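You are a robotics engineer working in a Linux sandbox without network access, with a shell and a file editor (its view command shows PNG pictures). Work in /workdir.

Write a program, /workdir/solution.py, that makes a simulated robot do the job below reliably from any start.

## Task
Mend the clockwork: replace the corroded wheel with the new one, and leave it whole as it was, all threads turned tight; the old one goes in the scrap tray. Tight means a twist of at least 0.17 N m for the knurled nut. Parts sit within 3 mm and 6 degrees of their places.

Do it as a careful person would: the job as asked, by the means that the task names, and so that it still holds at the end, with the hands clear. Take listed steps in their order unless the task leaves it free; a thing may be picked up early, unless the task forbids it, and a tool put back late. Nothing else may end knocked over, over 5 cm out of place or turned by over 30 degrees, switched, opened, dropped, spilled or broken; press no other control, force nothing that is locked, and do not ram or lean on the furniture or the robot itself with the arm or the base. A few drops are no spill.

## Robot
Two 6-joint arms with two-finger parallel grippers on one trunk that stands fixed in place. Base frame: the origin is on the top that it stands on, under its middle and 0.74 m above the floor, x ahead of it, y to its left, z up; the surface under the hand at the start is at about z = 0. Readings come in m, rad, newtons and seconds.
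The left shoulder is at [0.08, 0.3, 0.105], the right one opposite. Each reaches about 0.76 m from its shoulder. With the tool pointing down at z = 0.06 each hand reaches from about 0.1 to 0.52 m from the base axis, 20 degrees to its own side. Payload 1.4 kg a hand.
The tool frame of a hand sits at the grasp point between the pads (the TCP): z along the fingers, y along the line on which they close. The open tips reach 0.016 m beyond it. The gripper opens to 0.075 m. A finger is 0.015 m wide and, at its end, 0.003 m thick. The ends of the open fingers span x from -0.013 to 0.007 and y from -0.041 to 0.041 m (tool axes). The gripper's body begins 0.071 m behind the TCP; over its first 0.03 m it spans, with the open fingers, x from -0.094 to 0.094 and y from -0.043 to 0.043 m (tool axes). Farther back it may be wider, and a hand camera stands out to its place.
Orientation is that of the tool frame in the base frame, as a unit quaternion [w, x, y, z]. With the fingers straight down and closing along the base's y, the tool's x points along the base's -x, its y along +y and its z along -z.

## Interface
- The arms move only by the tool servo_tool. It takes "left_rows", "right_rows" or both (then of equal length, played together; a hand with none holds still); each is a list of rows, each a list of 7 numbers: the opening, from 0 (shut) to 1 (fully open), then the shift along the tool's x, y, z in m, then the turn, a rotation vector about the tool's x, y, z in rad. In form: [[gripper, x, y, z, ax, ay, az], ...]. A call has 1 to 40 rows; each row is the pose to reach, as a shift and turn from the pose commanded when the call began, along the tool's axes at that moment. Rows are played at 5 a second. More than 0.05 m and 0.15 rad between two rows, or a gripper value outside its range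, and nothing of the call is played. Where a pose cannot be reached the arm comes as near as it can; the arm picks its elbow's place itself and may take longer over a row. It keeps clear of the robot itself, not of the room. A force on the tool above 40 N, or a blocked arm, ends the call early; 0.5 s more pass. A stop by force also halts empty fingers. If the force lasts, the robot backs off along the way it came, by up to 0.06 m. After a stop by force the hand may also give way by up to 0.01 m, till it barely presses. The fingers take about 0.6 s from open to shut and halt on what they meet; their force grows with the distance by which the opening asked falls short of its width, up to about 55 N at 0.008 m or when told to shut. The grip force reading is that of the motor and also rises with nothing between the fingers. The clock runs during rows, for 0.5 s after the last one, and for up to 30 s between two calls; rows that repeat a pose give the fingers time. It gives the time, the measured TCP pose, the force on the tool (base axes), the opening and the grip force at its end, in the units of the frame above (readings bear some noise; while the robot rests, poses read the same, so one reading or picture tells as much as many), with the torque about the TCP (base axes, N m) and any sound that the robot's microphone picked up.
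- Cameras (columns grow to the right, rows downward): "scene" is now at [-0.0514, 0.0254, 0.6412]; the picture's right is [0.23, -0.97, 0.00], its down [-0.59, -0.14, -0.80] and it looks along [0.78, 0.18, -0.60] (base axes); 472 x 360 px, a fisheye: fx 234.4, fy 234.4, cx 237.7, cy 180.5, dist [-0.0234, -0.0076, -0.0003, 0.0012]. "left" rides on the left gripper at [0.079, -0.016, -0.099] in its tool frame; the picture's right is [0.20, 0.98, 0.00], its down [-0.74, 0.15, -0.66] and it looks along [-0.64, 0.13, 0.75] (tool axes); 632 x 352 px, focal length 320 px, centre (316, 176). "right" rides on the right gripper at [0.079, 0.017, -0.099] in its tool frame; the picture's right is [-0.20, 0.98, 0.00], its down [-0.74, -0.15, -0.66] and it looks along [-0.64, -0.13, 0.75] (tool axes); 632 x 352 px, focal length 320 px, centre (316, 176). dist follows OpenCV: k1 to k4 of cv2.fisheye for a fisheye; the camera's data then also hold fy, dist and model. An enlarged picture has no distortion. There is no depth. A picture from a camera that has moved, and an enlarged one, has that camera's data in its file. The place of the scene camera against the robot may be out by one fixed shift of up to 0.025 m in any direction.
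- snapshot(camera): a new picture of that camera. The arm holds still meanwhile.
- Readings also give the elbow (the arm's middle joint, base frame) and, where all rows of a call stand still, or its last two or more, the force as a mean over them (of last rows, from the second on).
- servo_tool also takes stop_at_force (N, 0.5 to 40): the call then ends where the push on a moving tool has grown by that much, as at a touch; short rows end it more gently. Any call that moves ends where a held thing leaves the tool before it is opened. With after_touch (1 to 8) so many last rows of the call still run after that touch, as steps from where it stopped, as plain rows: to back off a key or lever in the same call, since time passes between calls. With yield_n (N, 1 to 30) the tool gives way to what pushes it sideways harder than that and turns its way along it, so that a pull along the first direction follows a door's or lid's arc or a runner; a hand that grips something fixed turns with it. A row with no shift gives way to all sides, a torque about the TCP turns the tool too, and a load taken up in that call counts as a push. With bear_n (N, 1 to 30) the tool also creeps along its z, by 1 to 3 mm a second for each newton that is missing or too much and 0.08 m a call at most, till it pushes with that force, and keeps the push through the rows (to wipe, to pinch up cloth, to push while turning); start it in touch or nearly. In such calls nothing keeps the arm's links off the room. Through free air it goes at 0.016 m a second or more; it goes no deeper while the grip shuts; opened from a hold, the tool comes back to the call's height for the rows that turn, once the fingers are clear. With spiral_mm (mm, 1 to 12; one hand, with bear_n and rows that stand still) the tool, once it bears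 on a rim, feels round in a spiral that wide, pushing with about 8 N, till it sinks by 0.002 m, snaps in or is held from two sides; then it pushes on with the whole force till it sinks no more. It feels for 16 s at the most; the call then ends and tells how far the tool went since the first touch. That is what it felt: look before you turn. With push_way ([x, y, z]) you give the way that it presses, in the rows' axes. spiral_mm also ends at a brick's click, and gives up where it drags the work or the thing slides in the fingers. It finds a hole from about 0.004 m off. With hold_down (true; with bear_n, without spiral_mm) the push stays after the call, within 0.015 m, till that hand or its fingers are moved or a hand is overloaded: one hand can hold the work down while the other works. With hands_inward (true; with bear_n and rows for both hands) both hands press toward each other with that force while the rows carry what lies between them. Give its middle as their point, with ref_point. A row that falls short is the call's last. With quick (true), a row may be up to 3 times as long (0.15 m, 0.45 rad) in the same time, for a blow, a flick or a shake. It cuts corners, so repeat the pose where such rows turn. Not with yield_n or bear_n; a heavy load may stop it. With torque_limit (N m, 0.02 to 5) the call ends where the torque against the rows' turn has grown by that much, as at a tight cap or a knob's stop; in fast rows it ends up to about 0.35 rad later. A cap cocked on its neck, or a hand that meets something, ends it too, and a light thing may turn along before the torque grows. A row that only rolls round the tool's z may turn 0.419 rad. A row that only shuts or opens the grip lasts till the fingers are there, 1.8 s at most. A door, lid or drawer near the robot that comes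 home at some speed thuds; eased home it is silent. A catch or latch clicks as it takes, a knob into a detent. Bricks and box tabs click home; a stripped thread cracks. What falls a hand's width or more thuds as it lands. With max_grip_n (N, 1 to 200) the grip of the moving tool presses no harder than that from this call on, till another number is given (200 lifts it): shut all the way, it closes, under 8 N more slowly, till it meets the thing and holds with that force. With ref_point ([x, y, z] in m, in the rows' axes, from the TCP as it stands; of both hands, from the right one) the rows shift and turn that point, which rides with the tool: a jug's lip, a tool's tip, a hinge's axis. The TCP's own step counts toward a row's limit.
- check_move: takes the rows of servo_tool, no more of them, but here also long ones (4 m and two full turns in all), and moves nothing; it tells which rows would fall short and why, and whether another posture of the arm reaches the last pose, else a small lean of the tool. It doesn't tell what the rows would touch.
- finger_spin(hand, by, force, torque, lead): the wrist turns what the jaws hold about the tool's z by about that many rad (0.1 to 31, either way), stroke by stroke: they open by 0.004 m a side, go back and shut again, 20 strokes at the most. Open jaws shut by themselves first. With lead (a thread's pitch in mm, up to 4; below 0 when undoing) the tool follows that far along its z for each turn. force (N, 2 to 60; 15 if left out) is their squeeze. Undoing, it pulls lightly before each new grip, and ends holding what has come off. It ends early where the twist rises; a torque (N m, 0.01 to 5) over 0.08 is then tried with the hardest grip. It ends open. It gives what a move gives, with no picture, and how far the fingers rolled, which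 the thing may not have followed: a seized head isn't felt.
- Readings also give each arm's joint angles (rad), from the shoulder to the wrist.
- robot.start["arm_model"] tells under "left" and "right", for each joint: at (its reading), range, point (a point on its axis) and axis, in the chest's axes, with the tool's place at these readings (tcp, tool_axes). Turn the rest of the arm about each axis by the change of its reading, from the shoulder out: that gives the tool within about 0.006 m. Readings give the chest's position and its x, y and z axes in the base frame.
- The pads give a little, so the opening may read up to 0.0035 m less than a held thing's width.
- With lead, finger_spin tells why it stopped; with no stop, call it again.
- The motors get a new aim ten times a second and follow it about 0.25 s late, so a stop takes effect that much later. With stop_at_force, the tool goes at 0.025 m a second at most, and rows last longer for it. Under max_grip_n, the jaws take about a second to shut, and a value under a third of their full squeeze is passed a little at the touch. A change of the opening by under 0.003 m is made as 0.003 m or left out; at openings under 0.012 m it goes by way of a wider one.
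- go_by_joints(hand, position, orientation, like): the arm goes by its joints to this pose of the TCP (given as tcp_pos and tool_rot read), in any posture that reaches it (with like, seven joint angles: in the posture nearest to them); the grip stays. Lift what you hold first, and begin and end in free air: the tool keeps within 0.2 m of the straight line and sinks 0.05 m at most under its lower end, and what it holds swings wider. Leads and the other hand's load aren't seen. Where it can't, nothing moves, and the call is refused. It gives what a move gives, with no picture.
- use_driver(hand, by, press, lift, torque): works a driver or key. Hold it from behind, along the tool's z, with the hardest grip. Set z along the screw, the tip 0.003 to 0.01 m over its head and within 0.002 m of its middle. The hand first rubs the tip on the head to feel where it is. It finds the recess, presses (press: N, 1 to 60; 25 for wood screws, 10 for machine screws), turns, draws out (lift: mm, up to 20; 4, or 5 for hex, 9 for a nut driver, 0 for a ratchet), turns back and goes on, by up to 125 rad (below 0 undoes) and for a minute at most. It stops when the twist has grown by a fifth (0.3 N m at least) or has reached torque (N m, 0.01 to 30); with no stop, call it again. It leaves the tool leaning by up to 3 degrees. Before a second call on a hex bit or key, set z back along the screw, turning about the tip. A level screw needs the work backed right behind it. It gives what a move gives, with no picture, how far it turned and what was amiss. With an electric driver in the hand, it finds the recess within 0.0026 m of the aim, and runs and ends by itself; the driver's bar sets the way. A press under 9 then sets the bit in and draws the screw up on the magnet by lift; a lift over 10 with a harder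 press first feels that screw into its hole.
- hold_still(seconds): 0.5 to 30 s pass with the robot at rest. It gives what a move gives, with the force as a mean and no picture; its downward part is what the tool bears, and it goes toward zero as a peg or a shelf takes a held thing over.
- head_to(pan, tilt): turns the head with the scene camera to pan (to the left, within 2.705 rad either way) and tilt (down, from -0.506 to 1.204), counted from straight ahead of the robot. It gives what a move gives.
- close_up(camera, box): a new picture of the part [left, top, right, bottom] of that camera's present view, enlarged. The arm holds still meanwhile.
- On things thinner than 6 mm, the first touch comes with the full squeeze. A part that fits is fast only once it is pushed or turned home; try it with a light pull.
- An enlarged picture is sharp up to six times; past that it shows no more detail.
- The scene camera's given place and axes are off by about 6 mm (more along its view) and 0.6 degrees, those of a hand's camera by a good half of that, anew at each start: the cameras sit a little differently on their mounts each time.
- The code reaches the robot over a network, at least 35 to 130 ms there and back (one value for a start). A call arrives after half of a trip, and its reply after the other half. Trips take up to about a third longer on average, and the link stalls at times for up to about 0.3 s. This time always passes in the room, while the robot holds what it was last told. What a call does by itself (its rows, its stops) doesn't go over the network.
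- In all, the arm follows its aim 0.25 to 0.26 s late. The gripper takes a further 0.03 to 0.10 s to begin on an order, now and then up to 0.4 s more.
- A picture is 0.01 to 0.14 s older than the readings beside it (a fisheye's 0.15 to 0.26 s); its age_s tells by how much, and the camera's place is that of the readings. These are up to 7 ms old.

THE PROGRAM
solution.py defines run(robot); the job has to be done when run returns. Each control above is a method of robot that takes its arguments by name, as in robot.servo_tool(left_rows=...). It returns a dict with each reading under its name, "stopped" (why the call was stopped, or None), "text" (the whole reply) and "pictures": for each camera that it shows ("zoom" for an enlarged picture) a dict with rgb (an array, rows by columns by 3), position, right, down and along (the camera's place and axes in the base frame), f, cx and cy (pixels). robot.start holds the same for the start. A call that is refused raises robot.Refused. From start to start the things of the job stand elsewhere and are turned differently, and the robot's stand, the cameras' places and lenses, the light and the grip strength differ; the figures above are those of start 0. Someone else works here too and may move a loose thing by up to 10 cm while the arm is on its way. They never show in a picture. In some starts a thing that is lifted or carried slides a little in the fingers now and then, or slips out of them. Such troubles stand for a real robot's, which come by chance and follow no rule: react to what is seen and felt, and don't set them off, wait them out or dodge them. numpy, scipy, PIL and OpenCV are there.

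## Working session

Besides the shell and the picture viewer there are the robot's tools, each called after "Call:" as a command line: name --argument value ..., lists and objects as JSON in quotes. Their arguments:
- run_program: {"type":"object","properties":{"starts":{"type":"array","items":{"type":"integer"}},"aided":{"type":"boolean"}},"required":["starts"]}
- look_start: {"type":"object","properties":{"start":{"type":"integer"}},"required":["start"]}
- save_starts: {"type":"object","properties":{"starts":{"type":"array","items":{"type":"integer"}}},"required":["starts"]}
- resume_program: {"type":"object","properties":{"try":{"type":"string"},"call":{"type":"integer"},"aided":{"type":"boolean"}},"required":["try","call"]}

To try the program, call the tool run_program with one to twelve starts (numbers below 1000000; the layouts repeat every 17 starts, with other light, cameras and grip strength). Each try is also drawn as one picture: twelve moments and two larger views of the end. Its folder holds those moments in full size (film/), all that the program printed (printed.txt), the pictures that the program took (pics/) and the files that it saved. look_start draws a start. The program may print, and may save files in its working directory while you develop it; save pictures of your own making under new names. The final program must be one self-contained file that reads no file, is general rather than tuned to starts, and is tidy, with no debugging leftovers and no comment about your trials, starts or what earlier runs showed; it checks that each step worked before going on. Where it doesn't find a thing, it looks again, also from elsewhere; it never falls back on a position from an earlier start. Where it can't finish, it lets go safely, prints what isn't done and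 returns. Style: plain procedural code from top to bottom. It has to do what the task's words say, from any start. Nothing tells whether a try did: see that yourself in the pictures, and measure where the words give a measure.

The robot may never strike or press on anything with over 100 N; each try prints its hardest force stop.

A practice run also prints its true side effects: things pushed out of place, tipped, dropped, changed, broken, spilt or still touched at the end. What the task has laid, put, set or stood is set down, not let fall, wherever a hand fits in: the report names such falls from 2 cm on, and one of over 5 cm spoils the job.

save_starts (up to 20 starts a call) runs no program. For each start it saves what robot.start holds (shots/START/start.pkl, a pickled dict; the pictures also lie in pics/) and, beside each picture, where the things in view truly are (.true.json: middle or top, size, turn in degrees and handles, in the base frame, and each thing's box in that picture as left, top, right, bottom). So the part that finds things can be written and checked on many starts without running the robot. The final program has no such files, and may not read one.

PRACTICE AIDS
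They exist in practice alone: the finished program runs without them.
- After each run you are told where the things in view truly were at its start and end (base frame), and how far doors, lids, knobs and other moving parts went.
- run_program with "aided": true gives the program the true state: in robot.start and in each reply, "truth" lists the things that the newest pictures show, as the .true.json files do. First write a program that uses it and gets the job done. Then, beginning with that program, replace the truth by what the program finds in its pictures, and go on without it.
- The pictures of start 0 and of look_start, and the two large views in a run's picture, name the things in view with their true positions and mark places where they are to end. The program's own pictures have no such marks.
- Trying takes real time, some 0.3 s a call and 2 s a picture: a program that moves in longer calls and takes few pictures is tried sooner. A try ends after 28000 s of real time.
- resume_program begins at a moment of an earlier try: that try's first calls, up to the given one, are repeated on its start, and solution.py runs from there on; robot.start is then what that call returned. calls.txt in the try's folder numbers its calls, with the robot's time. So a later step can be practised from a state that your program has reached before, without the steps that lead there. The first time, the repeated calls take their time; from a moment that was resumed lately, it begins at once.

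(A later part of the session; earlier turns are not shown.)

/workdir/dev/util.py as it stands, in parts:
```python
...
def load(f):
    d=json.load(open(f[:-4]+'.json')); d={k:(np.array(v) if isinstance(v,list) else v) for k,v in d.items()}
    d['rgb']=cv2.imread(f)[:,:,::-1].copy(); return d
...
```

View /workdir/pics/m.png

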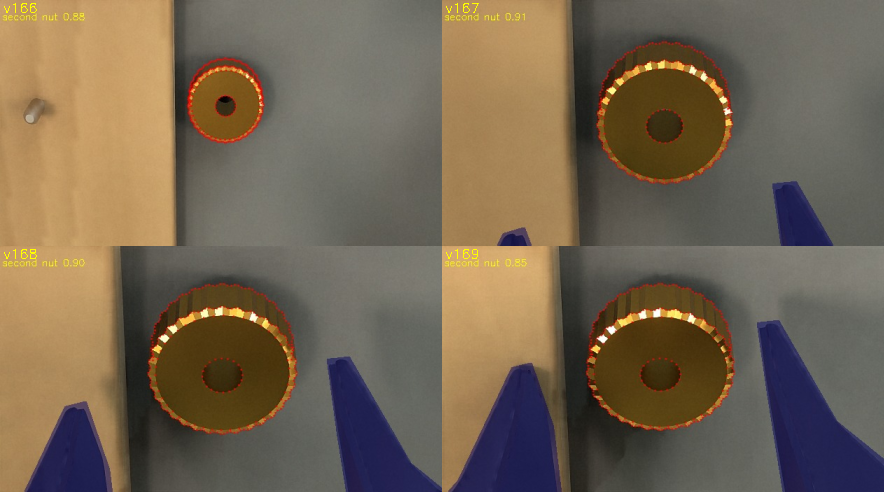

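Call:
run_program --starts '[122,123,124,125,126,127,128,129,130,131,132,133]'

```text
start 122: the program ran to its end; ended at 705 s after 523 calls; force stops 0; side effects: none; picture: runs/030_start122/film.png
truly, at the start (base frame, m): movement stand middle [0.265, -0.02, 0.048], turned -122.0 degrees; spring barrel middle [0.297, 0.007, 0.043], turned -122.0 degrees; third wheel middle [0.258, -0.043, 0.059], turned -122.0 degrees; escape wheel middle [0.229, -0.06, 0.066], turned -122.0 degrees; new wheel middle [0.346, -0.207, 0.013], turned 60.0 degrees; dial bridge middle [0.265, -0.02, 0.09], turned -122.0 degrees; knurled nut middle [0.312, 0.054, 0.091], turned -122.0 degrees; knurled nut middle [0.218, -0.094, 0.091], turned -122.0 degrees; corroded wheel middle [0.26, -0.006, 0.052], turned -122.0 degrees; movement scrap top [0.395, 0.23, 0.004], turned -90.0 degrees; scrap tray middle [0.395, 0.23, 0.011], turned -90.0 degrees; dinner candle middle [0.4, 0.4, 0.038], turned -90.0 degrees; peg board middle [0.28, -0.325, 0.012], turned -90.0 degrees; dinner candle middle [0.4, 0.46, 0.038], turned -90.0 degrees; short candle cup middle [0.29, 0.415, 0.018], turned -90.0 degrees; candle holder block middle [0.4, 0.46, 0.011], turned -90.0 degrees
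truly, at the end (base frame, m): movement stand middle [0.265, -0.02, 0.048], turned -123.0 degrees; spring barrel middle [0.297, 0.007, 0.043], turned -123.0 degrees; third wheel middle [0.258, -0.044, 0.059], turned -142.0 degrees; escape wheel middle [0.229, -0.06, 0.066], turned -124.0 degrees; new wheel middle [0.26, -0.006, 0.052], turned 116.0 degrees; dial bridge middle [0.265, -0.02, 0.09], turned -122.0 degrees; knurled nut middle [0.313, 0.054, 0.091], turned 93.0 degrees; knurled nut middle [0.218, -0.094, 0.091], turned 111.0 degrees; corroded wheel middle [0.396, 0.235, 0.017], turned -71.0 degrees; movement scrap top [0.395, 0.23, 0.004], turned -90.0 degrees; eye hood middle [0.199, -0.56, 0.031], turned 0.0 degrees; drip pan middle [0.19, 0.493, 0.005], turned -90.0 degrees; drip pan middle [0.19, 0.411, 0.005], turned -90.0 degrees; short candle cup middle [0.29, 0.49, 0.018], turned -90.0 degrees; lens board middle [0.3, -0.56, 0.037], turned 0.0 degrees; tall candle cup middle [0.29, 0.565, 0.023], turned -90.0 degrees
Done.

start 123: the program ran to its end; ended at 705 s after 561 calls; force stops 0; side effects: none; picture: runs/030_start123/film.png
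truly, at the start (base frame, m): movement stand middle [0.328, 0.098, 0.048], turned -90.0 degrees; spring barrel middle [0.34, 0.138, 0.043], turned -90.0 degrees; third wheel middle [0.334, 0.075, 0.059], turned -90.0 degrees; escape wheel middle [0.319, 0.045, 0.066], turned -90.0 degrees; new wheel middle [0.11, -0.069, 0.013], turned -179.0 degrees; dial bridge middle [0.328, 0.098, 0.09], turned -90.0 degrees; knurled nut middle [0.328, 0.186, 0.091], turned -90.0 degrees; knurled nut middle [0.328, 0.01, 0.091], turned -90.0 degrees; corroded wheel middle [0.316, 0.107, 0.052], turned -90.0 degrees; movement scrap top [0.395, 0.43, 0.004], turned -90.0 degrees; card carrier middle [0.39, -0.36, 0.029], turned 0.0 degrees; lens board middle [0.3, -0.36, 0.037], turned 0.0 degrees; scrap tray middle [0.395, 0.43, 0.011], turned -90.0 degrees; eye hood middle [0.199, -0.36, 0.031], turned 0.0 degrees; peg board middle [0.28, -0.125, 0.012], turned -90.0 degrees; leaflet middle [0.591, 0.09, 0.133], turned -93.0 degrees
truly, at the end (base frame, m): movement stand middle [0.328, 0.098, 0.048], turned -90.0 degrees; spring barrel middle [0.34, 0.138, 0.043], turned -90.0 degrees; third wheel middle [0.334, 0.074, 0.059], turned -83.0 degrees; escape wheel middle [0.319, 0.045, 0.066], turned 55.0 degrees; new wheel middle [0.316, 0.107, 0.052], turned -141.0 degrees; dial bridge middle [0.328, 0.097, 0.09], turned -90.0 degrees; knurled nut middle [0.329, 0.186, 0.091], turned 123.0 degrees; knurled nut middle [0.328, 0.01, 0.091], turned 174.0 degrees; corroded wheel middle [0.398, 0.437, 0.017], turned -37.0 degrees; movement scrap top [0.395, 0.43, 0.004], turned -90.0 degrees; dividing fin middle [0.19, -0.5, 0.03], turned -90.0 degrees; eye hood middle [0.199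, -0.36, 0.031], turned 0.0 degrees; lens board middle [0.3, -0.36, 0.037], turned 0.0 degrees; scrap tray middle [0.395, 0.43, 0.011], turned -90.0 degrees; card carrier middle [0.39, -0.36, 0.029], turned 0.0 degrees; dinner candle middle [0.4, 0.6, 0.038], turned -90.0 degrees
Done.

start 124: the program ran to its end; ended at 642 s after 499 calls; force stops 0; side effects: none; picture: runs/030_start124/film.png
truly, at the start (base frame, m): movement stand middle [0.275, 0.239, 0.048], turned -112.0 degrees; spring barrel middle [0.301, 0.271, 0.043], turned -112.0 degrees; third wheel middle [0.272, 0.214, 0.059], turned -112.0 degrees; escape wheel middle [0.247, 0.193, 0.066], turned -112.0 degrees; new wheel middle [0.168, 0.002, 0.013], turned -52.0 degrees; dial bridge middle [0.275, 0.239, 0.09], turned -112.0 degrees; knurled nut middle [0.308, 0.32, 0.091], turned -112.0 degrees; knurled nut middle [0.242, 0.157, 0.091], turned -112.0 degrees; corroded wheel middle [0.267, 0.251, 0.052], turned -112.0 degrees; movement scrap top [0.445, 0.53, 0.004], turned -90.0 degrees; lens board middle [0.35, -0.26, 0.037], turned 0.0 degrees; card carrier middle [0.44, -0.26, 0.029], turned 0.0 degrees; eye hood middle [0.249, -0.26, 0.031], turned 0.0 degrees; dividing fin middle [0.24, -0.4, 0.03], turned -90.0 degrees; scrap tray middle [0.445, 0.53, 0.011], turned -90.0 degrees; leaflet middle [0.643, 0.158, 0.133], turned -88.0 degrees
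truly, at the end (base frame, m): movement stand middle [0.276, 0.238, 0.048], turned -112.0 degrees; spring barrel middle [0.302, 0.271, 0.043], turned -112.0 degrees; third wheel middle [0.272, 0.214, 0.059], turned -126.0 degrees; escape wheel middle [0.247, 0.193, 0.066], turned -48.0 degrees; new wheel middle [0.267, 0.251, 0.052], turned 3.0 degrees; dial bridge middle [0.275, 0.238, 0.09], turned -112.0 degrees; knurled nut middle [0.308, 0.32, 0.091], turned 102.0 degrees; knurled nut middle [0.243, 0.157, 0.091], turned 137.0 degrees; corroded wheel middle [0.447, 0.539, 0.017], turned -4.0 degrees; movement scrap top [0.445, 0.53, 0.004], turned -90.0 degrees; dividing fin middle [0.24, -0.4, 0.03], turned -90.0 degrees; eye hood middle [0.249, -0.26, 0.031], turned 0.0 degrees; lens board middle [0.35, -0.26, 0.037], turned 0.0 degrees; scrap tray middle [0.445, 0.53, 0.011], turned -90.0 degrees; slide rail middle [0.48, -0.545, 0.011], turned -90.0 degrees; card carrier middle [0.44, -0.26, 0.029], turned 0.0 degrees
Done.

start 125: the program ran to its end; ended at 695 s after 538 calls; force stops 0; side effects: none; picture: runs/030_start125/film.png
truly, at the start (base frame, m): movement stand middle [0.3, -0.017, 0.048], turned -82.0 degrees; spring barrel middle [0.307, 0.025, 0.043], turned -82.0 degrees; escape wheel middle [0.298, -0.071, 0.066], turned -82.0 degrees; new wheel middle [0.176, -0.239, 0.014], turned 113.0 degrees; dial bridge middle [0.3, -0.017, 0.09], turned -82.0 degrees; knurled nut middle [0.288, 0.071, 0.091], turned -82.0 degrees; knurled nut middle [0.312, -0.104, 0.091], turned -82.0 degrees; corroded wheel middle [0.287, -0.009, 0.052], turned -82.0 degrees; movement scrap top [0.445, 0.28, 0.004], turned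 -90.0 degrees; scrap tray middle [0.445, 0.28, 0.011], turned -90.0 degrees; peg board middle [0.291, -0.27, 0.012], turned -116.0 degrees; dinner candle middle [0.45, 0.45, 0.038], turned -90.0 degrees; short candle cup middle [0.34, 0.465, 0.018], turned -90.0 degrees; dinner candle middle [0.45, 0.51, 0.038], turned -90.0 degrees; lens board middle [0.35, -0.51, 0.037], turned 0.0 degrees; card carrier middle [0.44, -0.51, 0.029], turned 0.0 degrees
truly, at the end (base frame, m): movement stand middle [0.301, -0.016, 0.048], turned -82.0 degrees; spring barrel middle [0.307, 0.025, 0.043], turned -82.0 degrees; third wheel middle [0.31, -0.039, 0.059], turned -75.0 degrees; escape wheel middle [0.299, -0.07, 0.066], turned -69.0 degrees; new wheel middle [0.288, -0.009, 0.052], turned 171.0 degrees; dial bridge middle [0.301, -0.017, 0.09], turned -82.0 degrees; knurled nut middle [0.288, 0.071, 0.091], turned 127.0 degrees; knurled nut middle [0.313, -0.104, 0.091], turned -47.0 degrees; corroded wheel middle [0.447, 0.28, 0.017], turned -34.0 degrees; movement scrap top [0.445, 0.28, 0.004], turned -90.0 degrees; eye hood middle [0.249, -0.51, 0.031], turned 0.0 degrees; drip pan middle [0.24, 0.461, 0.005], turned -90.0 degrees; drip pan middle [0.24, 0.543, 0.005], turned -90.0 degrees; dividing fin middle [0.24, -0.65, 0.03], turned -90.0 degrees; lens board middle [0.35, -0.51, 0.037], turned 0.0 degrees; short candle cup middle [0.34, 0.465, 0.018], turned -90.0 degrees
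Done.

start 126: the program ran to its end; ended at 724 s after 522 calls; force stops 0; side effects: none; picture: runs/030_start126/film.png
truly, at the start (base frame, m): movement stand middle [0.23, 0.073, 0.048], turned -108.0 degrees; spring barrel middle [0.253, 0.108, 0.043], turned -108.0 degrees; third wheel middle [0.229, 0.049, 0.059], turned -108.0 degrees; escape wheel middle [0.205, 0.025, 0.066], turned -108.0 degrees; new wheel middle [0.283, -0.309, 0.025], turned -169.0 degrees; dial bridge middle [0.23, 0.073, 0.09], turned -108.0 degrees; knurled nut middle [0.256, 0.157, 0.091], turned -108.0 degrees; knurled nut middle [0.203, -0.011, 0.091], turned -108.0 degrees; corroded wheel middle [0.221, 0.085, 0.052], turned -108.0 degrees; movement scrap top [0.445, 0.28, 0.004], turned -90.0 degrees; scrap tray middle [0.445, 0.28, 0.011], turned -90.0 degrees; peg board middle [0.277, -0.276, 0.012], turned -120.0 degrees; dinner candle middle [0.45, 0.45, 0.038], turned -90.0 degrees; short candle cup middle [0.34, 0.465, 0.018], turned -90.0 degrees; dinner candle middle [0.45, 0.51, 0.038], turned -90.0 degrees; lens board middle [0.35, -0.51, 0.037], turned 0.0 degrees
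truly, at the end (base frame, m): movement stand middle [0.23, 0.073, 0.048], turned -108.0 degrees; spring barrel middle [0.254, 0.107, 0.043], turned -108.0 degrees; third wheel middle [0.228, 0.048, 0.059], turned -103.0 degrees; escape wheel middle [0.205, 0.025, 0.066], turned -114.0 degrees; new wheel middle [0.221, 0.085, 0.052], turned -169.0 degrees; dial bridge middle [0.23, 0.072, 0.09], turned -107.0 degrees; knurled nut middle [0.257, 0.157, 0.091], turned 96.0 degrees; knurled nut middle [0.203, -0.011, 0.091], turned -120.0 degrees; corroded wheel middle [0.449, 0.285, 0.017], turned -49.0 degrees; movement scrap top [0.445, 0.28, 0.004], turned -90.0 degrees; eye hood middle [0.249, -0.51, 0.031], turned 0.0 degrees; drip pan middle [0.24, 0.461, 0.005], turned -90.0 degrees; drip pan middle [0.24, 0.543, 0.005], turned -90.0 degrees; dividing fin middle [0.24, -0.65, 0.03], turned -90.0 degrees; short candle cup middle [0.34, 0.465, 0.018], turned -90.0 degrees; lens board middle [0.35, -0.51, 0.037], turned 0.0 degrees
Done.

start 127: the program ran to its end; ended at 715 s after 540 calls; force stops 0; side effects: none; picture: runs/030_start127/film.png
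truly, at the start (base frame, m): movement stand middle [0.251, -0.053, 0.048], turned -8.0 degrees; spring barrel middle [0.212, -0.036, 0.043], turned -8.0 degrees; new wheel middle [0.302, -0.279, 0.013], turned 131.0 degrees; dial bridge middle [0.251, -0.053, 0.09], turned -8.0 degrees; knurled nut middle [0.163, -0.041, 0.091], turned -8.0 degrees; knurled nut middle [0.338, -0.065, 0.091], turned -8.0 degrees; corroded wheel middle [0.24, -0.064, 0.052], turned -8.0 degrees; movement scrap top [0.445, 0.18, 0.004], turned -90.0 degrees; dinner candle middle [0.45, 0.35, 0.038], turned -90.0 degrees; short candle cup middle [0.34, 0.365, 0.018], turned -90.0 degrees; dinner candle middle [0.45, 0.41, 0.038], turned -90.0 degrees; candle holder block middle [0.45, 0.41, 0.011], turned -90.0 degrees; scrap tray middle [0.445, 0.18, 0.011], turned -90.0 degrees; peg board middle [0.33, -0.375, 0.012], turned -90.0 degrees; short candle cup middle [0.34, 0.44, 0.018], turned -90.0 degrees; dinner candle middle [0.45, 0.47, 0.038], turned -90.0 degrees
truly, at the end (base frame, m): movement stand middle [0.251, -0.053, 0.048], turned -8.0 degrees; spring barrel middle [0.213, -0.035, 0.043], turned -8.0 degrees; third wheel middle [0.275, -0.05, 0.059], turned -26.0 degrees; escape wheel middle [0.302, -0.069, 0.066], turned 151.0 degrees; new wheel middle [0.24, -0.064, 0.052], turned 173.0 degrees; dial bridge middle [0.25, -0.052, 0.09], turned -8.0 degrees; knurled nut middle [0.163, -0.041, 0.091], turned -146.0 degrees; knurled nut middle [0.338, -0.065, 0.091], turned 78.0 degrees; corroded wheel middle [0.449, 0.178, 0.017], turned 60.0 degrees; movement scrap top [0.445, 0.18, 0.004], turned -90.0 degrees; drip pan middle [0.24, 0.525, 0.005], turned -90.0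 degrees; drip pan middle [0.24, 0.443, 0.005], turned -90.0 degrees; eye hood middle [0.249, -0.61, 0.031], turned 0.0 degrees; drip pan middle [0.24, 0.361, 0.005], turned -90.0 degrees; tall candle cup middle [0.34, 0.515, 0.023], turned -90.0 degrees; short candle cup middle [0.34, 0.44, 0.018], turned -90.0 degrees
Done.

start 128: the program ran to its end; ended at 645 s after 503 calls; force stops 0; side effects: none; picture: runs/030_start128/film.png
truly, at the start (base frame, m): movement stand middle [0.286, 0.308, 0.048], turned -94.0 degrees; spring barrel middle [0.301, 0.347, 0.043], turned -94.0 degrees; third wheel middle [0.291, 0.284, 0.059], turned -94.0 degrees; escape wheel middle [0.274, 0.256, 0.066], turned -94.0 degrees; new wheel middle [0.258, -0.007, 0.014], turned 112.0 degrees; dial bridge middle [0.286, 0.308, 0.09], turned -94.0 degrees; knurled nut middle [0.28, 0.221, 0.091], turned -94.0 degrees; corroded wheel middle [0.275, 0.318, 0.052], turned -94.0 degrees; movement scrap top [0.445, 0.53, 0.004], turned -90.0 degrees; lens board middle [0.35, -0.26, 0.037], turned 0.0 degrees; card carrier middle [0.44, -0.26, 0.029], turned 0.0 degrees; eye hood middle [0.249, -0.26, 0.031], turned 0.0 degrees; dividing fin middle [0.24, -0.4, 0.03], turned -90.0 degrees; leaflet middle [0.61, 0.164, 0.133], turned -90.0 degrees; scrap tray middle [0.445, 0.53, 0.011], turned -90.0 degrees; slide rail middle [0.48, -0.545, 0.011], turned -90.0 degrees
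truly, at the end (base frame, m): movement stand middle [0.286, 0.308, 0.048], turned -94.0 degrees; spring barrel middle [0.301, 0.347, 0.043], turned -94.0 degrees; third wheel middle [0.291, 0.284, 0.059], turned -80.0 degrees; escape wheel middle [0.274, 0.256, 0.066], turned -32.0 degrees; new wheel middle [0.275, 0.318, 0.052], turned 169.0 degrees; dial bridge middle [0.287, 0.308, 0.09], turned -94.0 degrees; knurled nut middle [0.292, 0.396, 0.091], turned 115.0 degrees; knurled nut middle [0.281, 0.22, 0.091], turned 101.0 degrees; corroded wheel middle [0.447, 0.537, 0.017], turned -82.0 degrees; movement scrap top [0.445, 0.53, 0.004], turned -90.0 degrees; dividing fin middle [0.24, -0.4, 0.03], turned -90.0 degrees; eye hood middle [0.249, -0.26, 0.031], turned 0.0 degrees; lens board middle [0.35, -0.26, 0.037], turned 0.0 degrees; scrap tray middle [0.445, 0.53, 0.011], turned -90.0 degrees; slide rail middle [0.48, -0.545, 0.011], turned -90.0 degrees; dinner candle middle [0.45, 0.7, 0.038], turned -90.0 degrees
Done.

start 129: the program ran to its end; ended at 777 s after 548 calls; force stops 0; side effects: none; picture: runs/030_start129/film.png
truly, at the start (base frame, m): movement stand middle [0.265, 0.042, 0.048], turned -51.0 degrees; spring barrel middle [0.249, 0.081, 0.043], turned -51.0 degrees; escape wheel middle [0.291, -0.005, 0.066], turned -51.0 degrees; new wheel middle [0.243, -0.364, 0.013], turned 160.0 degrees; dial bridge middle [0.265, 0.042, 0.09], turned -51.0 degrees; knurled nut middle [0.209, 0.11, 0.091], turned -51.0 degrees; knurled nut middle [0.32, -0.026, 0.091], turned -51.0 degrees; corroded wheel middle [0.25, 0.041, 0.052], turned -51.0 degrees; movement scrap top [0.445, 0.28, 0.004], turned -90.0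 degrees; scrap tray middle [0.445, 0.28, 0.011], turned -90.0 degrees; peg board middle [0.33, -0.275, 0.012], turned -90.0 degrees; dinner candle middle [0.45, 0.45, 0.038], turned -90.0 degrees; short candle cup middle [0.34, 0.465, 0.018], turned -90.0 degrees; dinner candle middle [0.45, 0.51, 0.038], turned -90.0 degrees; lens board middle [0.35, -0.51, 0.037], turned 0.0 degrees; card carrier middle [0.44, -0.51, 0.029], turned 0.0 degrees
truly, at the end (base frame, m): movement stand middle [0.265, 0.042, 0.048], turned -51.0 degrees; spring barrel middle [0.249, 0.081, 0.043], turned -51.0 degrees; third wheel middle [0.285, 0.028, 0.059], turned -49.0 degrees; escape wheel middle [0.292, -0.005, 0.066], turned -5.0 degrees; new wheel middle [0.25, 0.041, 0.052], turned -117.0 degrees; dial bridge middle [0.265, 0.043, 0.09], turned -50.0 degrees; knurled nut middle [0.209, 0.11, 0.091], turned 169.0 degrees; knurled nut middle [0.321, -0.026, 0.091], turned -119.0 degrees; corroded wheel middle [0.45, 0.288, 0.017], turned -1.0 degrees; movement scrap top [0.445, 0.28, 0.004], turned -90.0 degrees; eye hood middle [0.249, -0.51, 0.031], turned 0.0 degrees; drip pan middle [0.24, 0.461, 0.005], turned -90.0 degrees; drip pan middle [0.24, 0.543, 0.005], turned -90.0 degrees; dividing fin middle [0.24, -0.65, 0.03], turned -90.0 degrees; lens board middle [0.35, -0.51, 0.037], turned 0.0 degrees; short candle cup middle [0.34, 0.465, 0.018], turned -90.0 degrees
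second nut: it is not where it was
Done.

start 130: the program ran to its end; ended at 814 s after 660 calls; force stops 0; side effects: none; picture: runs/030_start130/film.png
truly, at the start (base frame, m): movement stand middle [0.263, 0.078, 0.048], turned -147.0 degrees; third wheel middle [0.247, 0.06, 0.059], turned -147.0 degrees; escape wheel middle [0.213, 0.057, 0.066], turned -147.0 degrees; new wheel middle [0.134, -0.148, 0.013], turned -175.0 degrees; dial bridge middle [0.263, 0.078, 0.09], turned -147.0 degrees; knurled nut middle [0.337, 0.125, 0.091], turned -147.0 degrees; knurled nut middle [0.189, 0.031, 0.091], turned -147.0 degrees; corroded wheel middle [0.264, 0.093, 0.052], turned -147.0 degrees; movement scrap top [0.341, 0.293, 0.004], turned -7.0 degrees; lens board middle [0.35, -0.36, 0.037], turned 0.0 degrees; scrap tray middle [0.341, 0.293, 0.011], turned -7.0 degrees; card carrier middle [0.44, -0.36, 0.029], turned 0.0 degrees; eye hood middle [0.249, -0.36, 0.031], turned 0.0 degrees; leaflet middle [0.556, 0.155, 0.133], turned -86.0 degrees; peg board middle [0.277, -0.135, 0.012], turned -114.0 degrees; dinner candle middle [0.45, 0.6, 0.038], turned -90.0 degrees
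truly, at the end (base frame, m): movement stand middle [0.263, 0.077, 0.048], turned -147.0 degrees; spring barrel middle [0.304, 0.089, 0.043], turned -147.0 degrees; third wheel middle [0.247, 0.059, 0.059], turned -117.0 degrees; escape wheel middle [0.213, 0.056, 0.066], turned -170.0 degrees; new wheel middle [0.264, 0.092, 0.052], turned 153.0 degrees; dial bridge middle [0.263, 0.076, 0.09], turned -147.0 degrees; knurled nut middle [0.337, 0.125, 0.091], turned 66.0 degrees; knurled nut middle [0.189, 0.03, 0.091], turned 101.0 degrees; corroded wheel middle [0.343, 0.297, 0.017], turned -106.0 degrees; movement scrap top [0.341, 0.293, 0.004], turned -7.0 degrees; dividing fin middle [0.24, -0.5, 0.03], turned -90.0 degrees; eye hood middle [0.249, -0.36, 0.031], turned 0.0 degrees; lens board middle [0.35, -0.36, 0.037], turned 0.0 degrees; short candle cup middle [0.34, 0.615, 0.018], turned -90.0 degrees; scrap tray middle [0.341, 0.293, 0.011], turned -7.0 degrees; card carrier middle [0.44, -0.36, 0.029], turned 0.0 degrees
third wheel: it is not where it was
third wheel: the arm fell short
third wheel: the arm fell short
Done.

start 131: the program ran to its end; ended at 728 s after 541 calls; force stops 0; side effects: none; picture: runs/030_start131/film.png
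truly, at the start (base frame, m): movement stand middle [0.278, -0.018, 0.048], turned -81.0 degrees; spring barrel middle [0.284, 0.024, 0.043], turned -81.0 degrees; third wheel middle [0.287, -0.04, 0.059], turned -81.0 degrees; escape wheel middle [0.276, -0.072, 0.066], turned -81.0 degrees; new wheel middle [0.372, -0.224, 0.014], turned -46.0 degrees; dial bridge middle [0.278, -0.017, 0.09], turned -81.0 degrees; knurled nut middle [0.265, 0.07, 0.091], turned -81.0 degrees; knurled nut middle [0.291, -0.105, 0.091], turned -81.0 degrees; corroded wheel middle [0.264, -0.01, 0.052], turned -81.0 degrees; movement scrap top [0.445, 0.28, 0.004], turned -90.0 degrees; scrap tray middle [0.445, 0.28, 0.011], turned -90.0 degrees; peg board middle [0.343, -0.286, 0.012], turned -86.0 degrees; dinner candle middle [0.45, 0.45, 0.038], turned -90.0 degrees; short candle cup middle [0.34, 0.465, 0.018], turned -90.0 degrees; dinner candle middle [0.45, 0.51, 0.038], turned -90.0 degrees; lens board middle [0.35, -0.51, 0.037], turned 0.0 degrees
truly, at the end (base frame, m): movement stand middle [0.278, -0.017, 0.048], turned -82.0 degrees; spring barrel middle [0.284, 0.024, 0.043], turned -82.0 degrees; third wheel middle [0.288, -0.04, 0.059], turned -100.0 degrees; escape wheel middle [0.277, -0.071, 0.066], turned -64.0 degrees; new wheel middle [0.265, -0.01, 0.052], turned -5.0 degrees; dial bridge middle [0.278, -0.017, 0.09], turned -81.0 degrees; knurled nut middle [0.265, 0.07, 0.091], turned -112.0 degrees; knurled nut middle [0.291, -0.104, 0.091], turned 128.0 degrees; corroded wheel middle [0.446, 0.284, 0.017], turned -33.0 degrees; movement scrap top [0.445, 0.28, 0.004], turned -90.0 degrees; eye hood middle [0.249, -0.51, 0.031], turned 0.0 degrees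; drip pan middle [0.24, 0.461, 0.005], turned -90.0 degrees; drip pan middle [0.24, 0.543, 0.005], turned -90.0 degrees; dividing fin middle [0.24, -0.65, 0.03], turned -90.0 degrees; lens board middle [0.35, -0.51, 0.037], turned 0.0 degrees; short candle cup middle [0.34, 0.465, 0.018], turned -90.0 degrees
Done.

start 132: the program ran to its end; ended at 759 s after 594 calls; force stops 0; side effects: none; picture: runs/030_start132/film.png
truly, at the start (base frame, m): movement stand middle [0.414, 0.149, 0.048], turned -88.0 degrees; spring barrel middle [0.425, 0.189, 0.043], turned -88.0 degrees; third wheel middle [0.421, 0.126, 0.059], turned -88.0 degrees; escape wheel middle [0.406, 0.095, 0.066], turned -88.0 degrees; new wheel middle [0.225, 0.278, 0.013], turned -77.0 degrees; dial bridge middle [0.414, 0.149, 0.09], turned -88.0 degrees; knurled nut middle [0.411, 0.237, 0.091], turned -88.0 degrees; knurled nut middle [0.416, 0.061, 0.091], turned -88.0 degrees; corroded wheel middle [0.401, 0.158, 0.052], turned -88.0 degrees; movement scrap top [0.445, 0.53, 0.004], turned -90.0 degrees; lens board middle [0.35, -0.26, 0.037], turned 0.0 degrees; card carrier middle [0.44, -0.26, 0.029], turned 0.0 degrees; eye hood middle [0.249, -0.26, 0.031], turned 0.0 degrees; leaflet middle [0.639, 0.34, 0.133], turned -90.0 degrees; scrap tray middle [0.445, 0.53, 0.011], turned -90.0 degrees; slide rail middle [0.48, -0.545, 0.011], turned -90.0 degrees
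truly, at the end (base frame, m): movement stand middle [0.414, 0.149, 0.048], turned -88.0 degrees; spring barrel middle [0.425, 0.189, 0.043], turned -88.0 degrees; third wheel middle [0.421, 0.126, 0.059], turned -72.0 degrees; escape wheel middle [0.406, 0.095, 0.066], turned -89.0 degrees; new wheel middle [0.402, 0.157, 0.052], turned -128.0 degrees; dial bridge middle [0.414, 0.148, 0.09], turned -88.0 degrees; knurled nut middle [0.412, 0.237, 0.091], turned 107.0 degrees; knurled nut middle [0.417, 0.061, 0.091], turned 152.0 degrees; corroded wheel middle [0.444, 0.54, 0.017], turned -29.0 degrees; movement scrap top [0.445, 0.53, 0.004], turned -90.0 degrees; dividing fin middle [0.24, -0.4, 0.03], turned -90.0 degrees; eye hood middle [0.249, -0.26, 0.031], turned 0.0 degrees; lens board middle [0.35, -0.26, 0.037], turned 0.0 degrees; scrap tray middle [0.445, 0.53, 0.011], turned -90.0 degrees; slide rail middle [0.48, -0.545, 0.011], turned -90.0 degrees; card carrier middle [0.44, -0.26, 0.029], turned 0.0 degrees
Done.

start 133: the program ran to its end; ended at 701 s after 548 calls; force stops 0; side effects: none; picture: runs/030_start133/film.png
truly, at the start (base frame, m): movement stand middle [0.358, 0.195, 0.048], turned -62.0 degrees; spring barrel middle [0.35, 0.236, 0.043], turned -62.0 degrees; third wheel middle [0.374, 0.177, 0.059], turned -62.0 degrees; escape wheel middle [0.374, 0.144, 0.066], turned -62.0 degrees; new wheel middle [0.153, 0.037, 0.013], turned -31.0 degrees; dial bridge middle [0.358, 0.195, 0.09], turned -62.0 degrees; knurled nut middle [0.317, 0.273, 0.091], turned -62.0 degrees; knurled nut middle [0.399, 0.117, 0.091], turned -62.0 degrees; corroded wheel middle [0.343, 0.197, 0.052], turned -62.0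 degrees; movement scrap top [0.395, 0.43, 0.004], turned -90.0 degrees; card carrier middle [0.39, -0.36, 0.029], turned 0.0 degrees; lens board middle [0.3, -0.36, 0.037], turned 0.0 degrees; scrap tray middle [0.395, 0.43, 0.011], turned -90.0 degrees; eye hood middle [0.199, -0.36, 0.031], turned 0.0 degrees; peg board middle [0.28, -0.125, 0.012], turned -90.0 degrees; leaflet middle [0.596, 0.112, 0.133], turned -90.0 degrees
truly, at the end (base frame, m): movement stand middle [0.358, 0.195, 0.048], turned -62.0 degrees; spring barrel middle [0.35, 0.236, 0.043], turned -62.0 degrees; third wheel middle [0.374, 0.177, 0.059], turned -50.0 degrees; escape wheel middle [0.374, 0.144, 0.066], turned 29.0 degrees; new wheel middle [0.343, 0.198, 0.052], turned 27.0 degrees; dial bridge middle [0.359, 0.195, 0.09], turned -62.0 degrees; knurled nut middle [0.317, 0.273, 0.091], turned 143.0 degrees; knurled nut middle [0.399, 0.117, 0.091], turned 145.0 degrees; corroded wheel middle [0.396, 0.44, 0.017], turned -21.0 degrees; movement scrap top [0.395, 0.43, 0.004], turned -90.0 degrees; dividing fin middle [0.19, -0.5, 0.03], turned -90.0 degrees; eye hood middle [0.199, -0.36, 0.031], turned 0.0 degrees; lens board middle [0.3, -0.36, 0.037], turned 0.0 degrees; scrap tray middle [0.395, 0.43, 0.011], turned -90.0 degrees; card carrier middle [0.39, -0.36, 0.029], turned 0.0 degrees; dinner candle middle [0.4, 0.6, 0.038], turned -90.0 degrees
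Done.
```

```bash
cd /workdir/runs; grep -n -A32 "MISHAP third wheel it is not where" 030_start130/trace.txt | cut -c1-260 | grep -v audit
```

```text
173:[258 350s] MISHAP third wheel it is not where it was
174-[258 350s] ===== search third wheel 0
175-[269 359s] v078 head stand  s 0.67 n 790 d [-2.8  0.8 -0.2] [  -0.1   -0.2 -179.9]
177-[269 359s] search third wheel last [ 0.3451 -0.0342 -0.0028] suspects [[0.313, 0.086], [0.415, -0.079], [0.26, 0.055], [0.202, 0.054], [0.366, 0.122], [0.262, 0.111], [0.148, 0.66], [0.158, -0.138], [0.332, 0.66], [0.127, 0.596]]
178-[270 359s] check_move every row is in reach
179-[273 370s] v079 id 0.93 third wheel right s 0.95 n 229 d [-0.5 -5.8 10.9] [-97.5 144.8   2.1]
180-[273 370s] found third wheel [ 0.4161 -0.0793 -0.005  -0.016  -0.0106 -2.465 ] stand [ 0.2599  0.0738  0.     -0.     -0.     -2.5792] tray [0.3376 0.2904]
181-[273 370s] ===== put_back third wheel 1
182-[274 370s] check_move every row is in reach
183-[274 370s] take third wheel right [-0.002   0.      0.0295  2.9025 -1.2022 -0.    ] aside -0.66
184-[277 391s] v080 third wheel  s 0.86 n 233 d [-0.7 -0.6  1.2] [-0.3 -0.1 -0.1]
185-[279 392s] v081 third wheel  s 0.89 n 231 d [ 0.4 -1.1  0.4] [ 0.2 -0.1  0.1]
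186-[281 394s] v082 third wheel  s 0.89 n 214 d [-1.  -1.1  0.3] [0.1 0.1 0.1]
187-[283 395s] v083 third wheel  s 0.83 n 189 d [-0.  -0.2  0. ] [-0.   0.1  0. ]
188-[285 397s] shut on third wheel right stand-frame [-50.3 208.2  25.3] lag [-0.3  0.8  1.2] tilt [-0.5 -0.5] q6 0.58 M [-0.06  0.    0.01] w 0.0127
189-[287 398s] v084 third wheel  s 0.82 n 154 d [-0.3 -0.  -0.2] [-0.1  0.1 -0.1]
190-[290 402s] v085 third wheel  s 0.85 n 153 d [ 0.  -0.1  0.1] [-0.  -0.1 -0. ]
191-[291 402s] v086 stand right s 0.65 n 456 d [ 0.3  2.7 -1.5] [ 0.  -0.2  0.2]
192-[292 404s] servo_tool right hand out of reach, approached as far as the arm can: row 6 (row 6: joint 4 at its end (1 is at the shoulder); short by 0.002 m and 0.07 rad)
193-[293 405s] MISHAP third wheel the arm fell short
194-[293 405s] ===== park third wheel 0
195-[296 408s] v087 third wheel  s 0.92 n 153 d [-0.   0.1 -0.1] [ 0. -0.  0.]
196-[298 411s] down right stand-frame [  6.3 131.7  27.7] lag [-0.8  1.4  3. ] tilt [0.5 0.1] q6 -0.04 M [-0.01 -0.08  0.04] w 0.0127
197-[299 412s] down right stand-frame [  6.3 131.6  27.9] lag [-1.   1.4  6. ] tilt [0.6 0.2] q6 -0.04 M [-0.05  0.    0.01] w 0.0127
198-[303 415s] v088 third wheel  s 0.89 n 213 d [ 0.2 -0.7  0. ] [-0.6 -0.8  0.1]
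199-[303 415s] set down third wheel [ 0.3257 -0.0393 -0.0008 -0.0111 -0.0052 -1.5866]
200-[303 415s] ===== put_back third wheel 2
201-[306 421s] check_move every row is in reach
202-[306 421s] take third wheel left [-0.002  -0.      0.0295  1.2022 -2.9025 -0.    ] aside 0.11
203-[309 427s] v089 third wheel  s 0.89 n 231 d [3.8 0.4 1.9] [ 0.   0.4 -0.2]
204-[310 428s] servo_tool left hand out of reach, approached as far as the arm can: row 2 (row 2: joint 4 at its end (1 is at the shoulder); short by 0.008 m and 0.035 rad)
205-[311 429s] MISHAP third wheel the arm fell short
```

```bash
cd /workdir/runs; sed -n 205,250p 030_start130/trace.txt | cut -c1-200 | grep -v audit | grep -v "^\[[0-9 s]*\] v"; python - <<'E'
import pickle,numpy as np
np.set_printoptions(precision=3,suppress=True,linewidth=200)
L=pickle.load(open('/workdir/runs/030_start130/log.pkl','rb'))
for n,name,k,r,t in L[287:312]:
    if name not in('servo_tool','go_by_joints'): continue
    print(n,name,[ (h,len(k.get(h+'_rows',[]))) for h in('left','right') if h+'_rows' in k], np.array(r['left_tcp_pos']),np.array(r['left_joint angles']),np.array(r['right_tcp_pos']),np.array(r['right_joint angles']))
s=pickle.load(open('/workdir/shots/0/start.pkl','rb'))
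print(np.array(s['arm_model']['left']['range']))
E
```

```text
[311 429s] MISHAP third wheel the arm fell short
[311 429s] ===== put_back third wheel 3
[314 436s] check_move every row is in reach
[314 436s] take third wheel right [-0.002   0.      0.0295 -2.9025  1.2022  0.    ] aside -0.00
[324 447s] shut on third wheel right stand-frame [  6.4 130.5  27.1] lag [ 0.2 -0.3  1.1] tilt [-0.2 -0.5] q6 -0.04 M [-0.01  0.03  0.03] w 0.0127
[333 454s] thread third wheel above 9.8 off 2.3 [-2.1  0.9] [-0.  0.  0.] lag [ 0.9 -0.6 -0.8]
[336 455s] thread third wheel above 5.6 off 0.7 [-0.5  0.4] [0. 0. 0.] lag [ 0.8 -0.3  0.2]
[340 458s] thread third wheel above 0.3 off 0.5 [-0.5 -0.1] [0. 0. 0.] lag [ 1.4 -0.3 -1. ]
[343 459s] thread third wheel above -4.6 off 0.7 [0.6 0.2] [ 0. -0.  0.] lag [ 0.8 -0.1 -2. ]
[346 461s] pressed right stand-frame [26.3  5.2 74.3] lag [0.8 0.5 6.4] tilt [0.2 0.4] q6 0.68 M [-0.09  0.02  0.01] w 0.0127
[351 464s] seated third wheel [ 0.5 -0.4  0.5] [0.1 0.2]
[351 464s] ===== put_back escape wheel 0
[354 471s] check_move left hand would fall short: row 7, 8, 9 (row 7: joint 6 at its end (1 is at the shoulder); short by 0.031 m and 2.95 rad; another posture of the arm reaches the last pose)
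[355 471s] check_move every row is in reach
[355 471s] take escape wheel left [-0.002   0.      0.0295  2.9025 -1.2022 -0.    ] aside 0.77
[365 481s] shut on escape wheel left stand-frame [  40.1 -117.7   29.4] lag [ 0.  -0.1  1.4] tilt [-0.1 -0.1] q6 0.57 M [0.   0.02 0.02] w 0.0127
[374 487s] thread escape wheel above 11.8 off 0.9 [-0.9 -0.1] [ 0. -0. -0.] lag [1.1 0.1 0.6]
288 servo_tool [('right', 3)] [0.099 0.483 0.155] [-1.363 -0.134  0.     1.836  1.457  1.571  0.01 ] [ 0.417 -0.079  0.141] [0.482 0.665 0.    0.867 1.482 1.531 0.578]
289 servo_tool [('right', 6)] [0.099 0.483 0.155] [-1.365 -0.134  0.     1.836  1.457  1.571  0.01 ] [0.248 0.051 0.14 ] [0.967 0.55  0.    1.065 1.477 1.532 1.059]
292 servo_tool [('right', 16)] [0.099 0.483 0.155] [-1.363 -0.134  0.     1.836  1.457  1.571  0.01 ] [0.252 0.046 0.131] [0.997 0.658 0.    0.922 1.529 1.515 0.408]
293 go_by_joints [] [0.099 0.483 0.155] [-1.363 -0.134  0.     1.836  1.457  1.571  0.01 ] [0.252 0.045 0.131] [0.997 0.658 0.    0.922 1.529 1.517 0.41 ]
294 servo_tool [('right', 1)] [0.099 0.483 0.155] [-1.363 -0.134  0.     1.836  1.457  1.571  0.01 ] [0.252 0.045 0.14 ] [0.993 0.548 0.    1.056 1.414 1.511 0.41 ]
295 servo_tool [('right', 4)] [0.099 0.483 0.155] [-1.363 -0.134  0.     1.836  1.457  1.571  0.01 ] [ 0.334 -0.048  0.139] [ 0.737  0.543  0.     1.07   1.477  1.543 -0.042]
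297 servo_tool [('right', 3)] [0.099 0.483 0.155] [-1.363 -0.134  0.     1.836  1.457  1.571  0.01 ] [ 0.333 -0.048  0.063] [ 0.74   0.621  0.     1.264  1.295  1.545 -0.04 ]
298 servo_tool [('right', 5)] [0.099 0.483 0.155] [-1.363 -0.134  0.     1.836  1.457  1.571  0.01 ] [ 0.332 -0.048  0.031] [ 0.74   0.634  0.     1.37   1.175  1.545 -0.04 ]
299 servo_tool [('right', 1)] [0.099 0.483 0.155] [-1.363 -0.134  0.     1.836  1.457  1.571  0.01 ] [ 0.332 -0.048  0.031] [ 0.74   0.632  0.     1.372  1.173  1.545 -0.04 ]
300 servo_tool [('right', 1)] [0.099 0.483 0.155] [-1.363 -0.134  0.     1.836  1.457  1.571  0.01 ] [ 0.332 -0.048  0.032] [ 0.74   0.63   0.     1.372  1.173  1.545 -0.04 ]
301 servo_tool [('right', 1)] [0.099 0.483 0.155] [-1.363 -0.134  0.     1.836  1.457  1.571  0.01 ] [ 0.332 -0.048  0.031] [ 0.74   0.632  0.     1.372  1.171  1.545 -0.04 ]
302 servo_tool [('right', 2)] [0.099 0.483 0.155] [-1.363 -0.134  0.     1.836  1.457  1.571  0.01 ] [ 0.331 -0.049  0.051] [ 0.74   0.621  0.     1.312  1.251  1.545 -0.04 ]
304 servo_tool [('right', 3)] [0.099 0.483 0.155] [-1.363 -0.134  0.     1.836  1.457  1.571  0.01 ] [ 0.33  -0.049  0.139] [ 0.74   0.525  0.     1.093  1.471  1.543 -0.04 ]
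305 servo_tool [('right', 16)] [0.099 0.483 0.155] [-1.363 -0.134  0.     1.836  1.457  1.571  0.01 ] [ 0.105 -0.474  0.158] [-1.349 -0.143  0.     1.836  1.487  1.546  0.044]
307 servo_tool [('left', 19)] [ 0.334 -0.03   0.141] [0.866 0.684 0.    0.82  1.449 1.548 0.04 ] [ 0.105 -0.473  0.157] [-1.353 -0.145  0.     1.84   1.487  1.546  0.04 ]
308 servo_tool [('left', 2)] [ 0.335 -0.029  0.111] [0.864 0.782 0.    0.782 1.487 1.552 0.04 ] [ 0.105 -0.473  0.157] [-1.351 -0.145  0.     1.84   1.487  1.546  0.04 ]
310 servo_tool [('left', 2)] [ 0.335 -0.031  0.085] [0.869 0.887 0.    0.71  1.531 1.56  0.044] [ 0.105 -0.473  0.157] [-1.351 -0.145  0.     1.84   1.487  1.546  0.04 ]
311 go_by_joints [] [ 0.335 -0.031  0.085] [0.869 0.887 0.    0.71  1.531 1.56  0.044] [ 0.105 -0.473  0.157] [-1.351 -0.145  0.     1.841  1.487  1.546  0.04 ]
312 servo_tool [('left', 2)] [ 0.336 -0.03   0.138] [0.864 0.648 0.    0.897 1.384 1.555 0.042] [ 0.105 -0.473  0.157] [-1.351 -0.145  0.     1.841  1.487  1.546  0.04 ]
[[-2.583  3.019]
 [-1.536  2.059]
 [ 0.     0.   ]
 [ 0.035  3.054]
 [-1.536  1.536]
 [ 0.035  3.107]
 [-2.059  2.059]]
```

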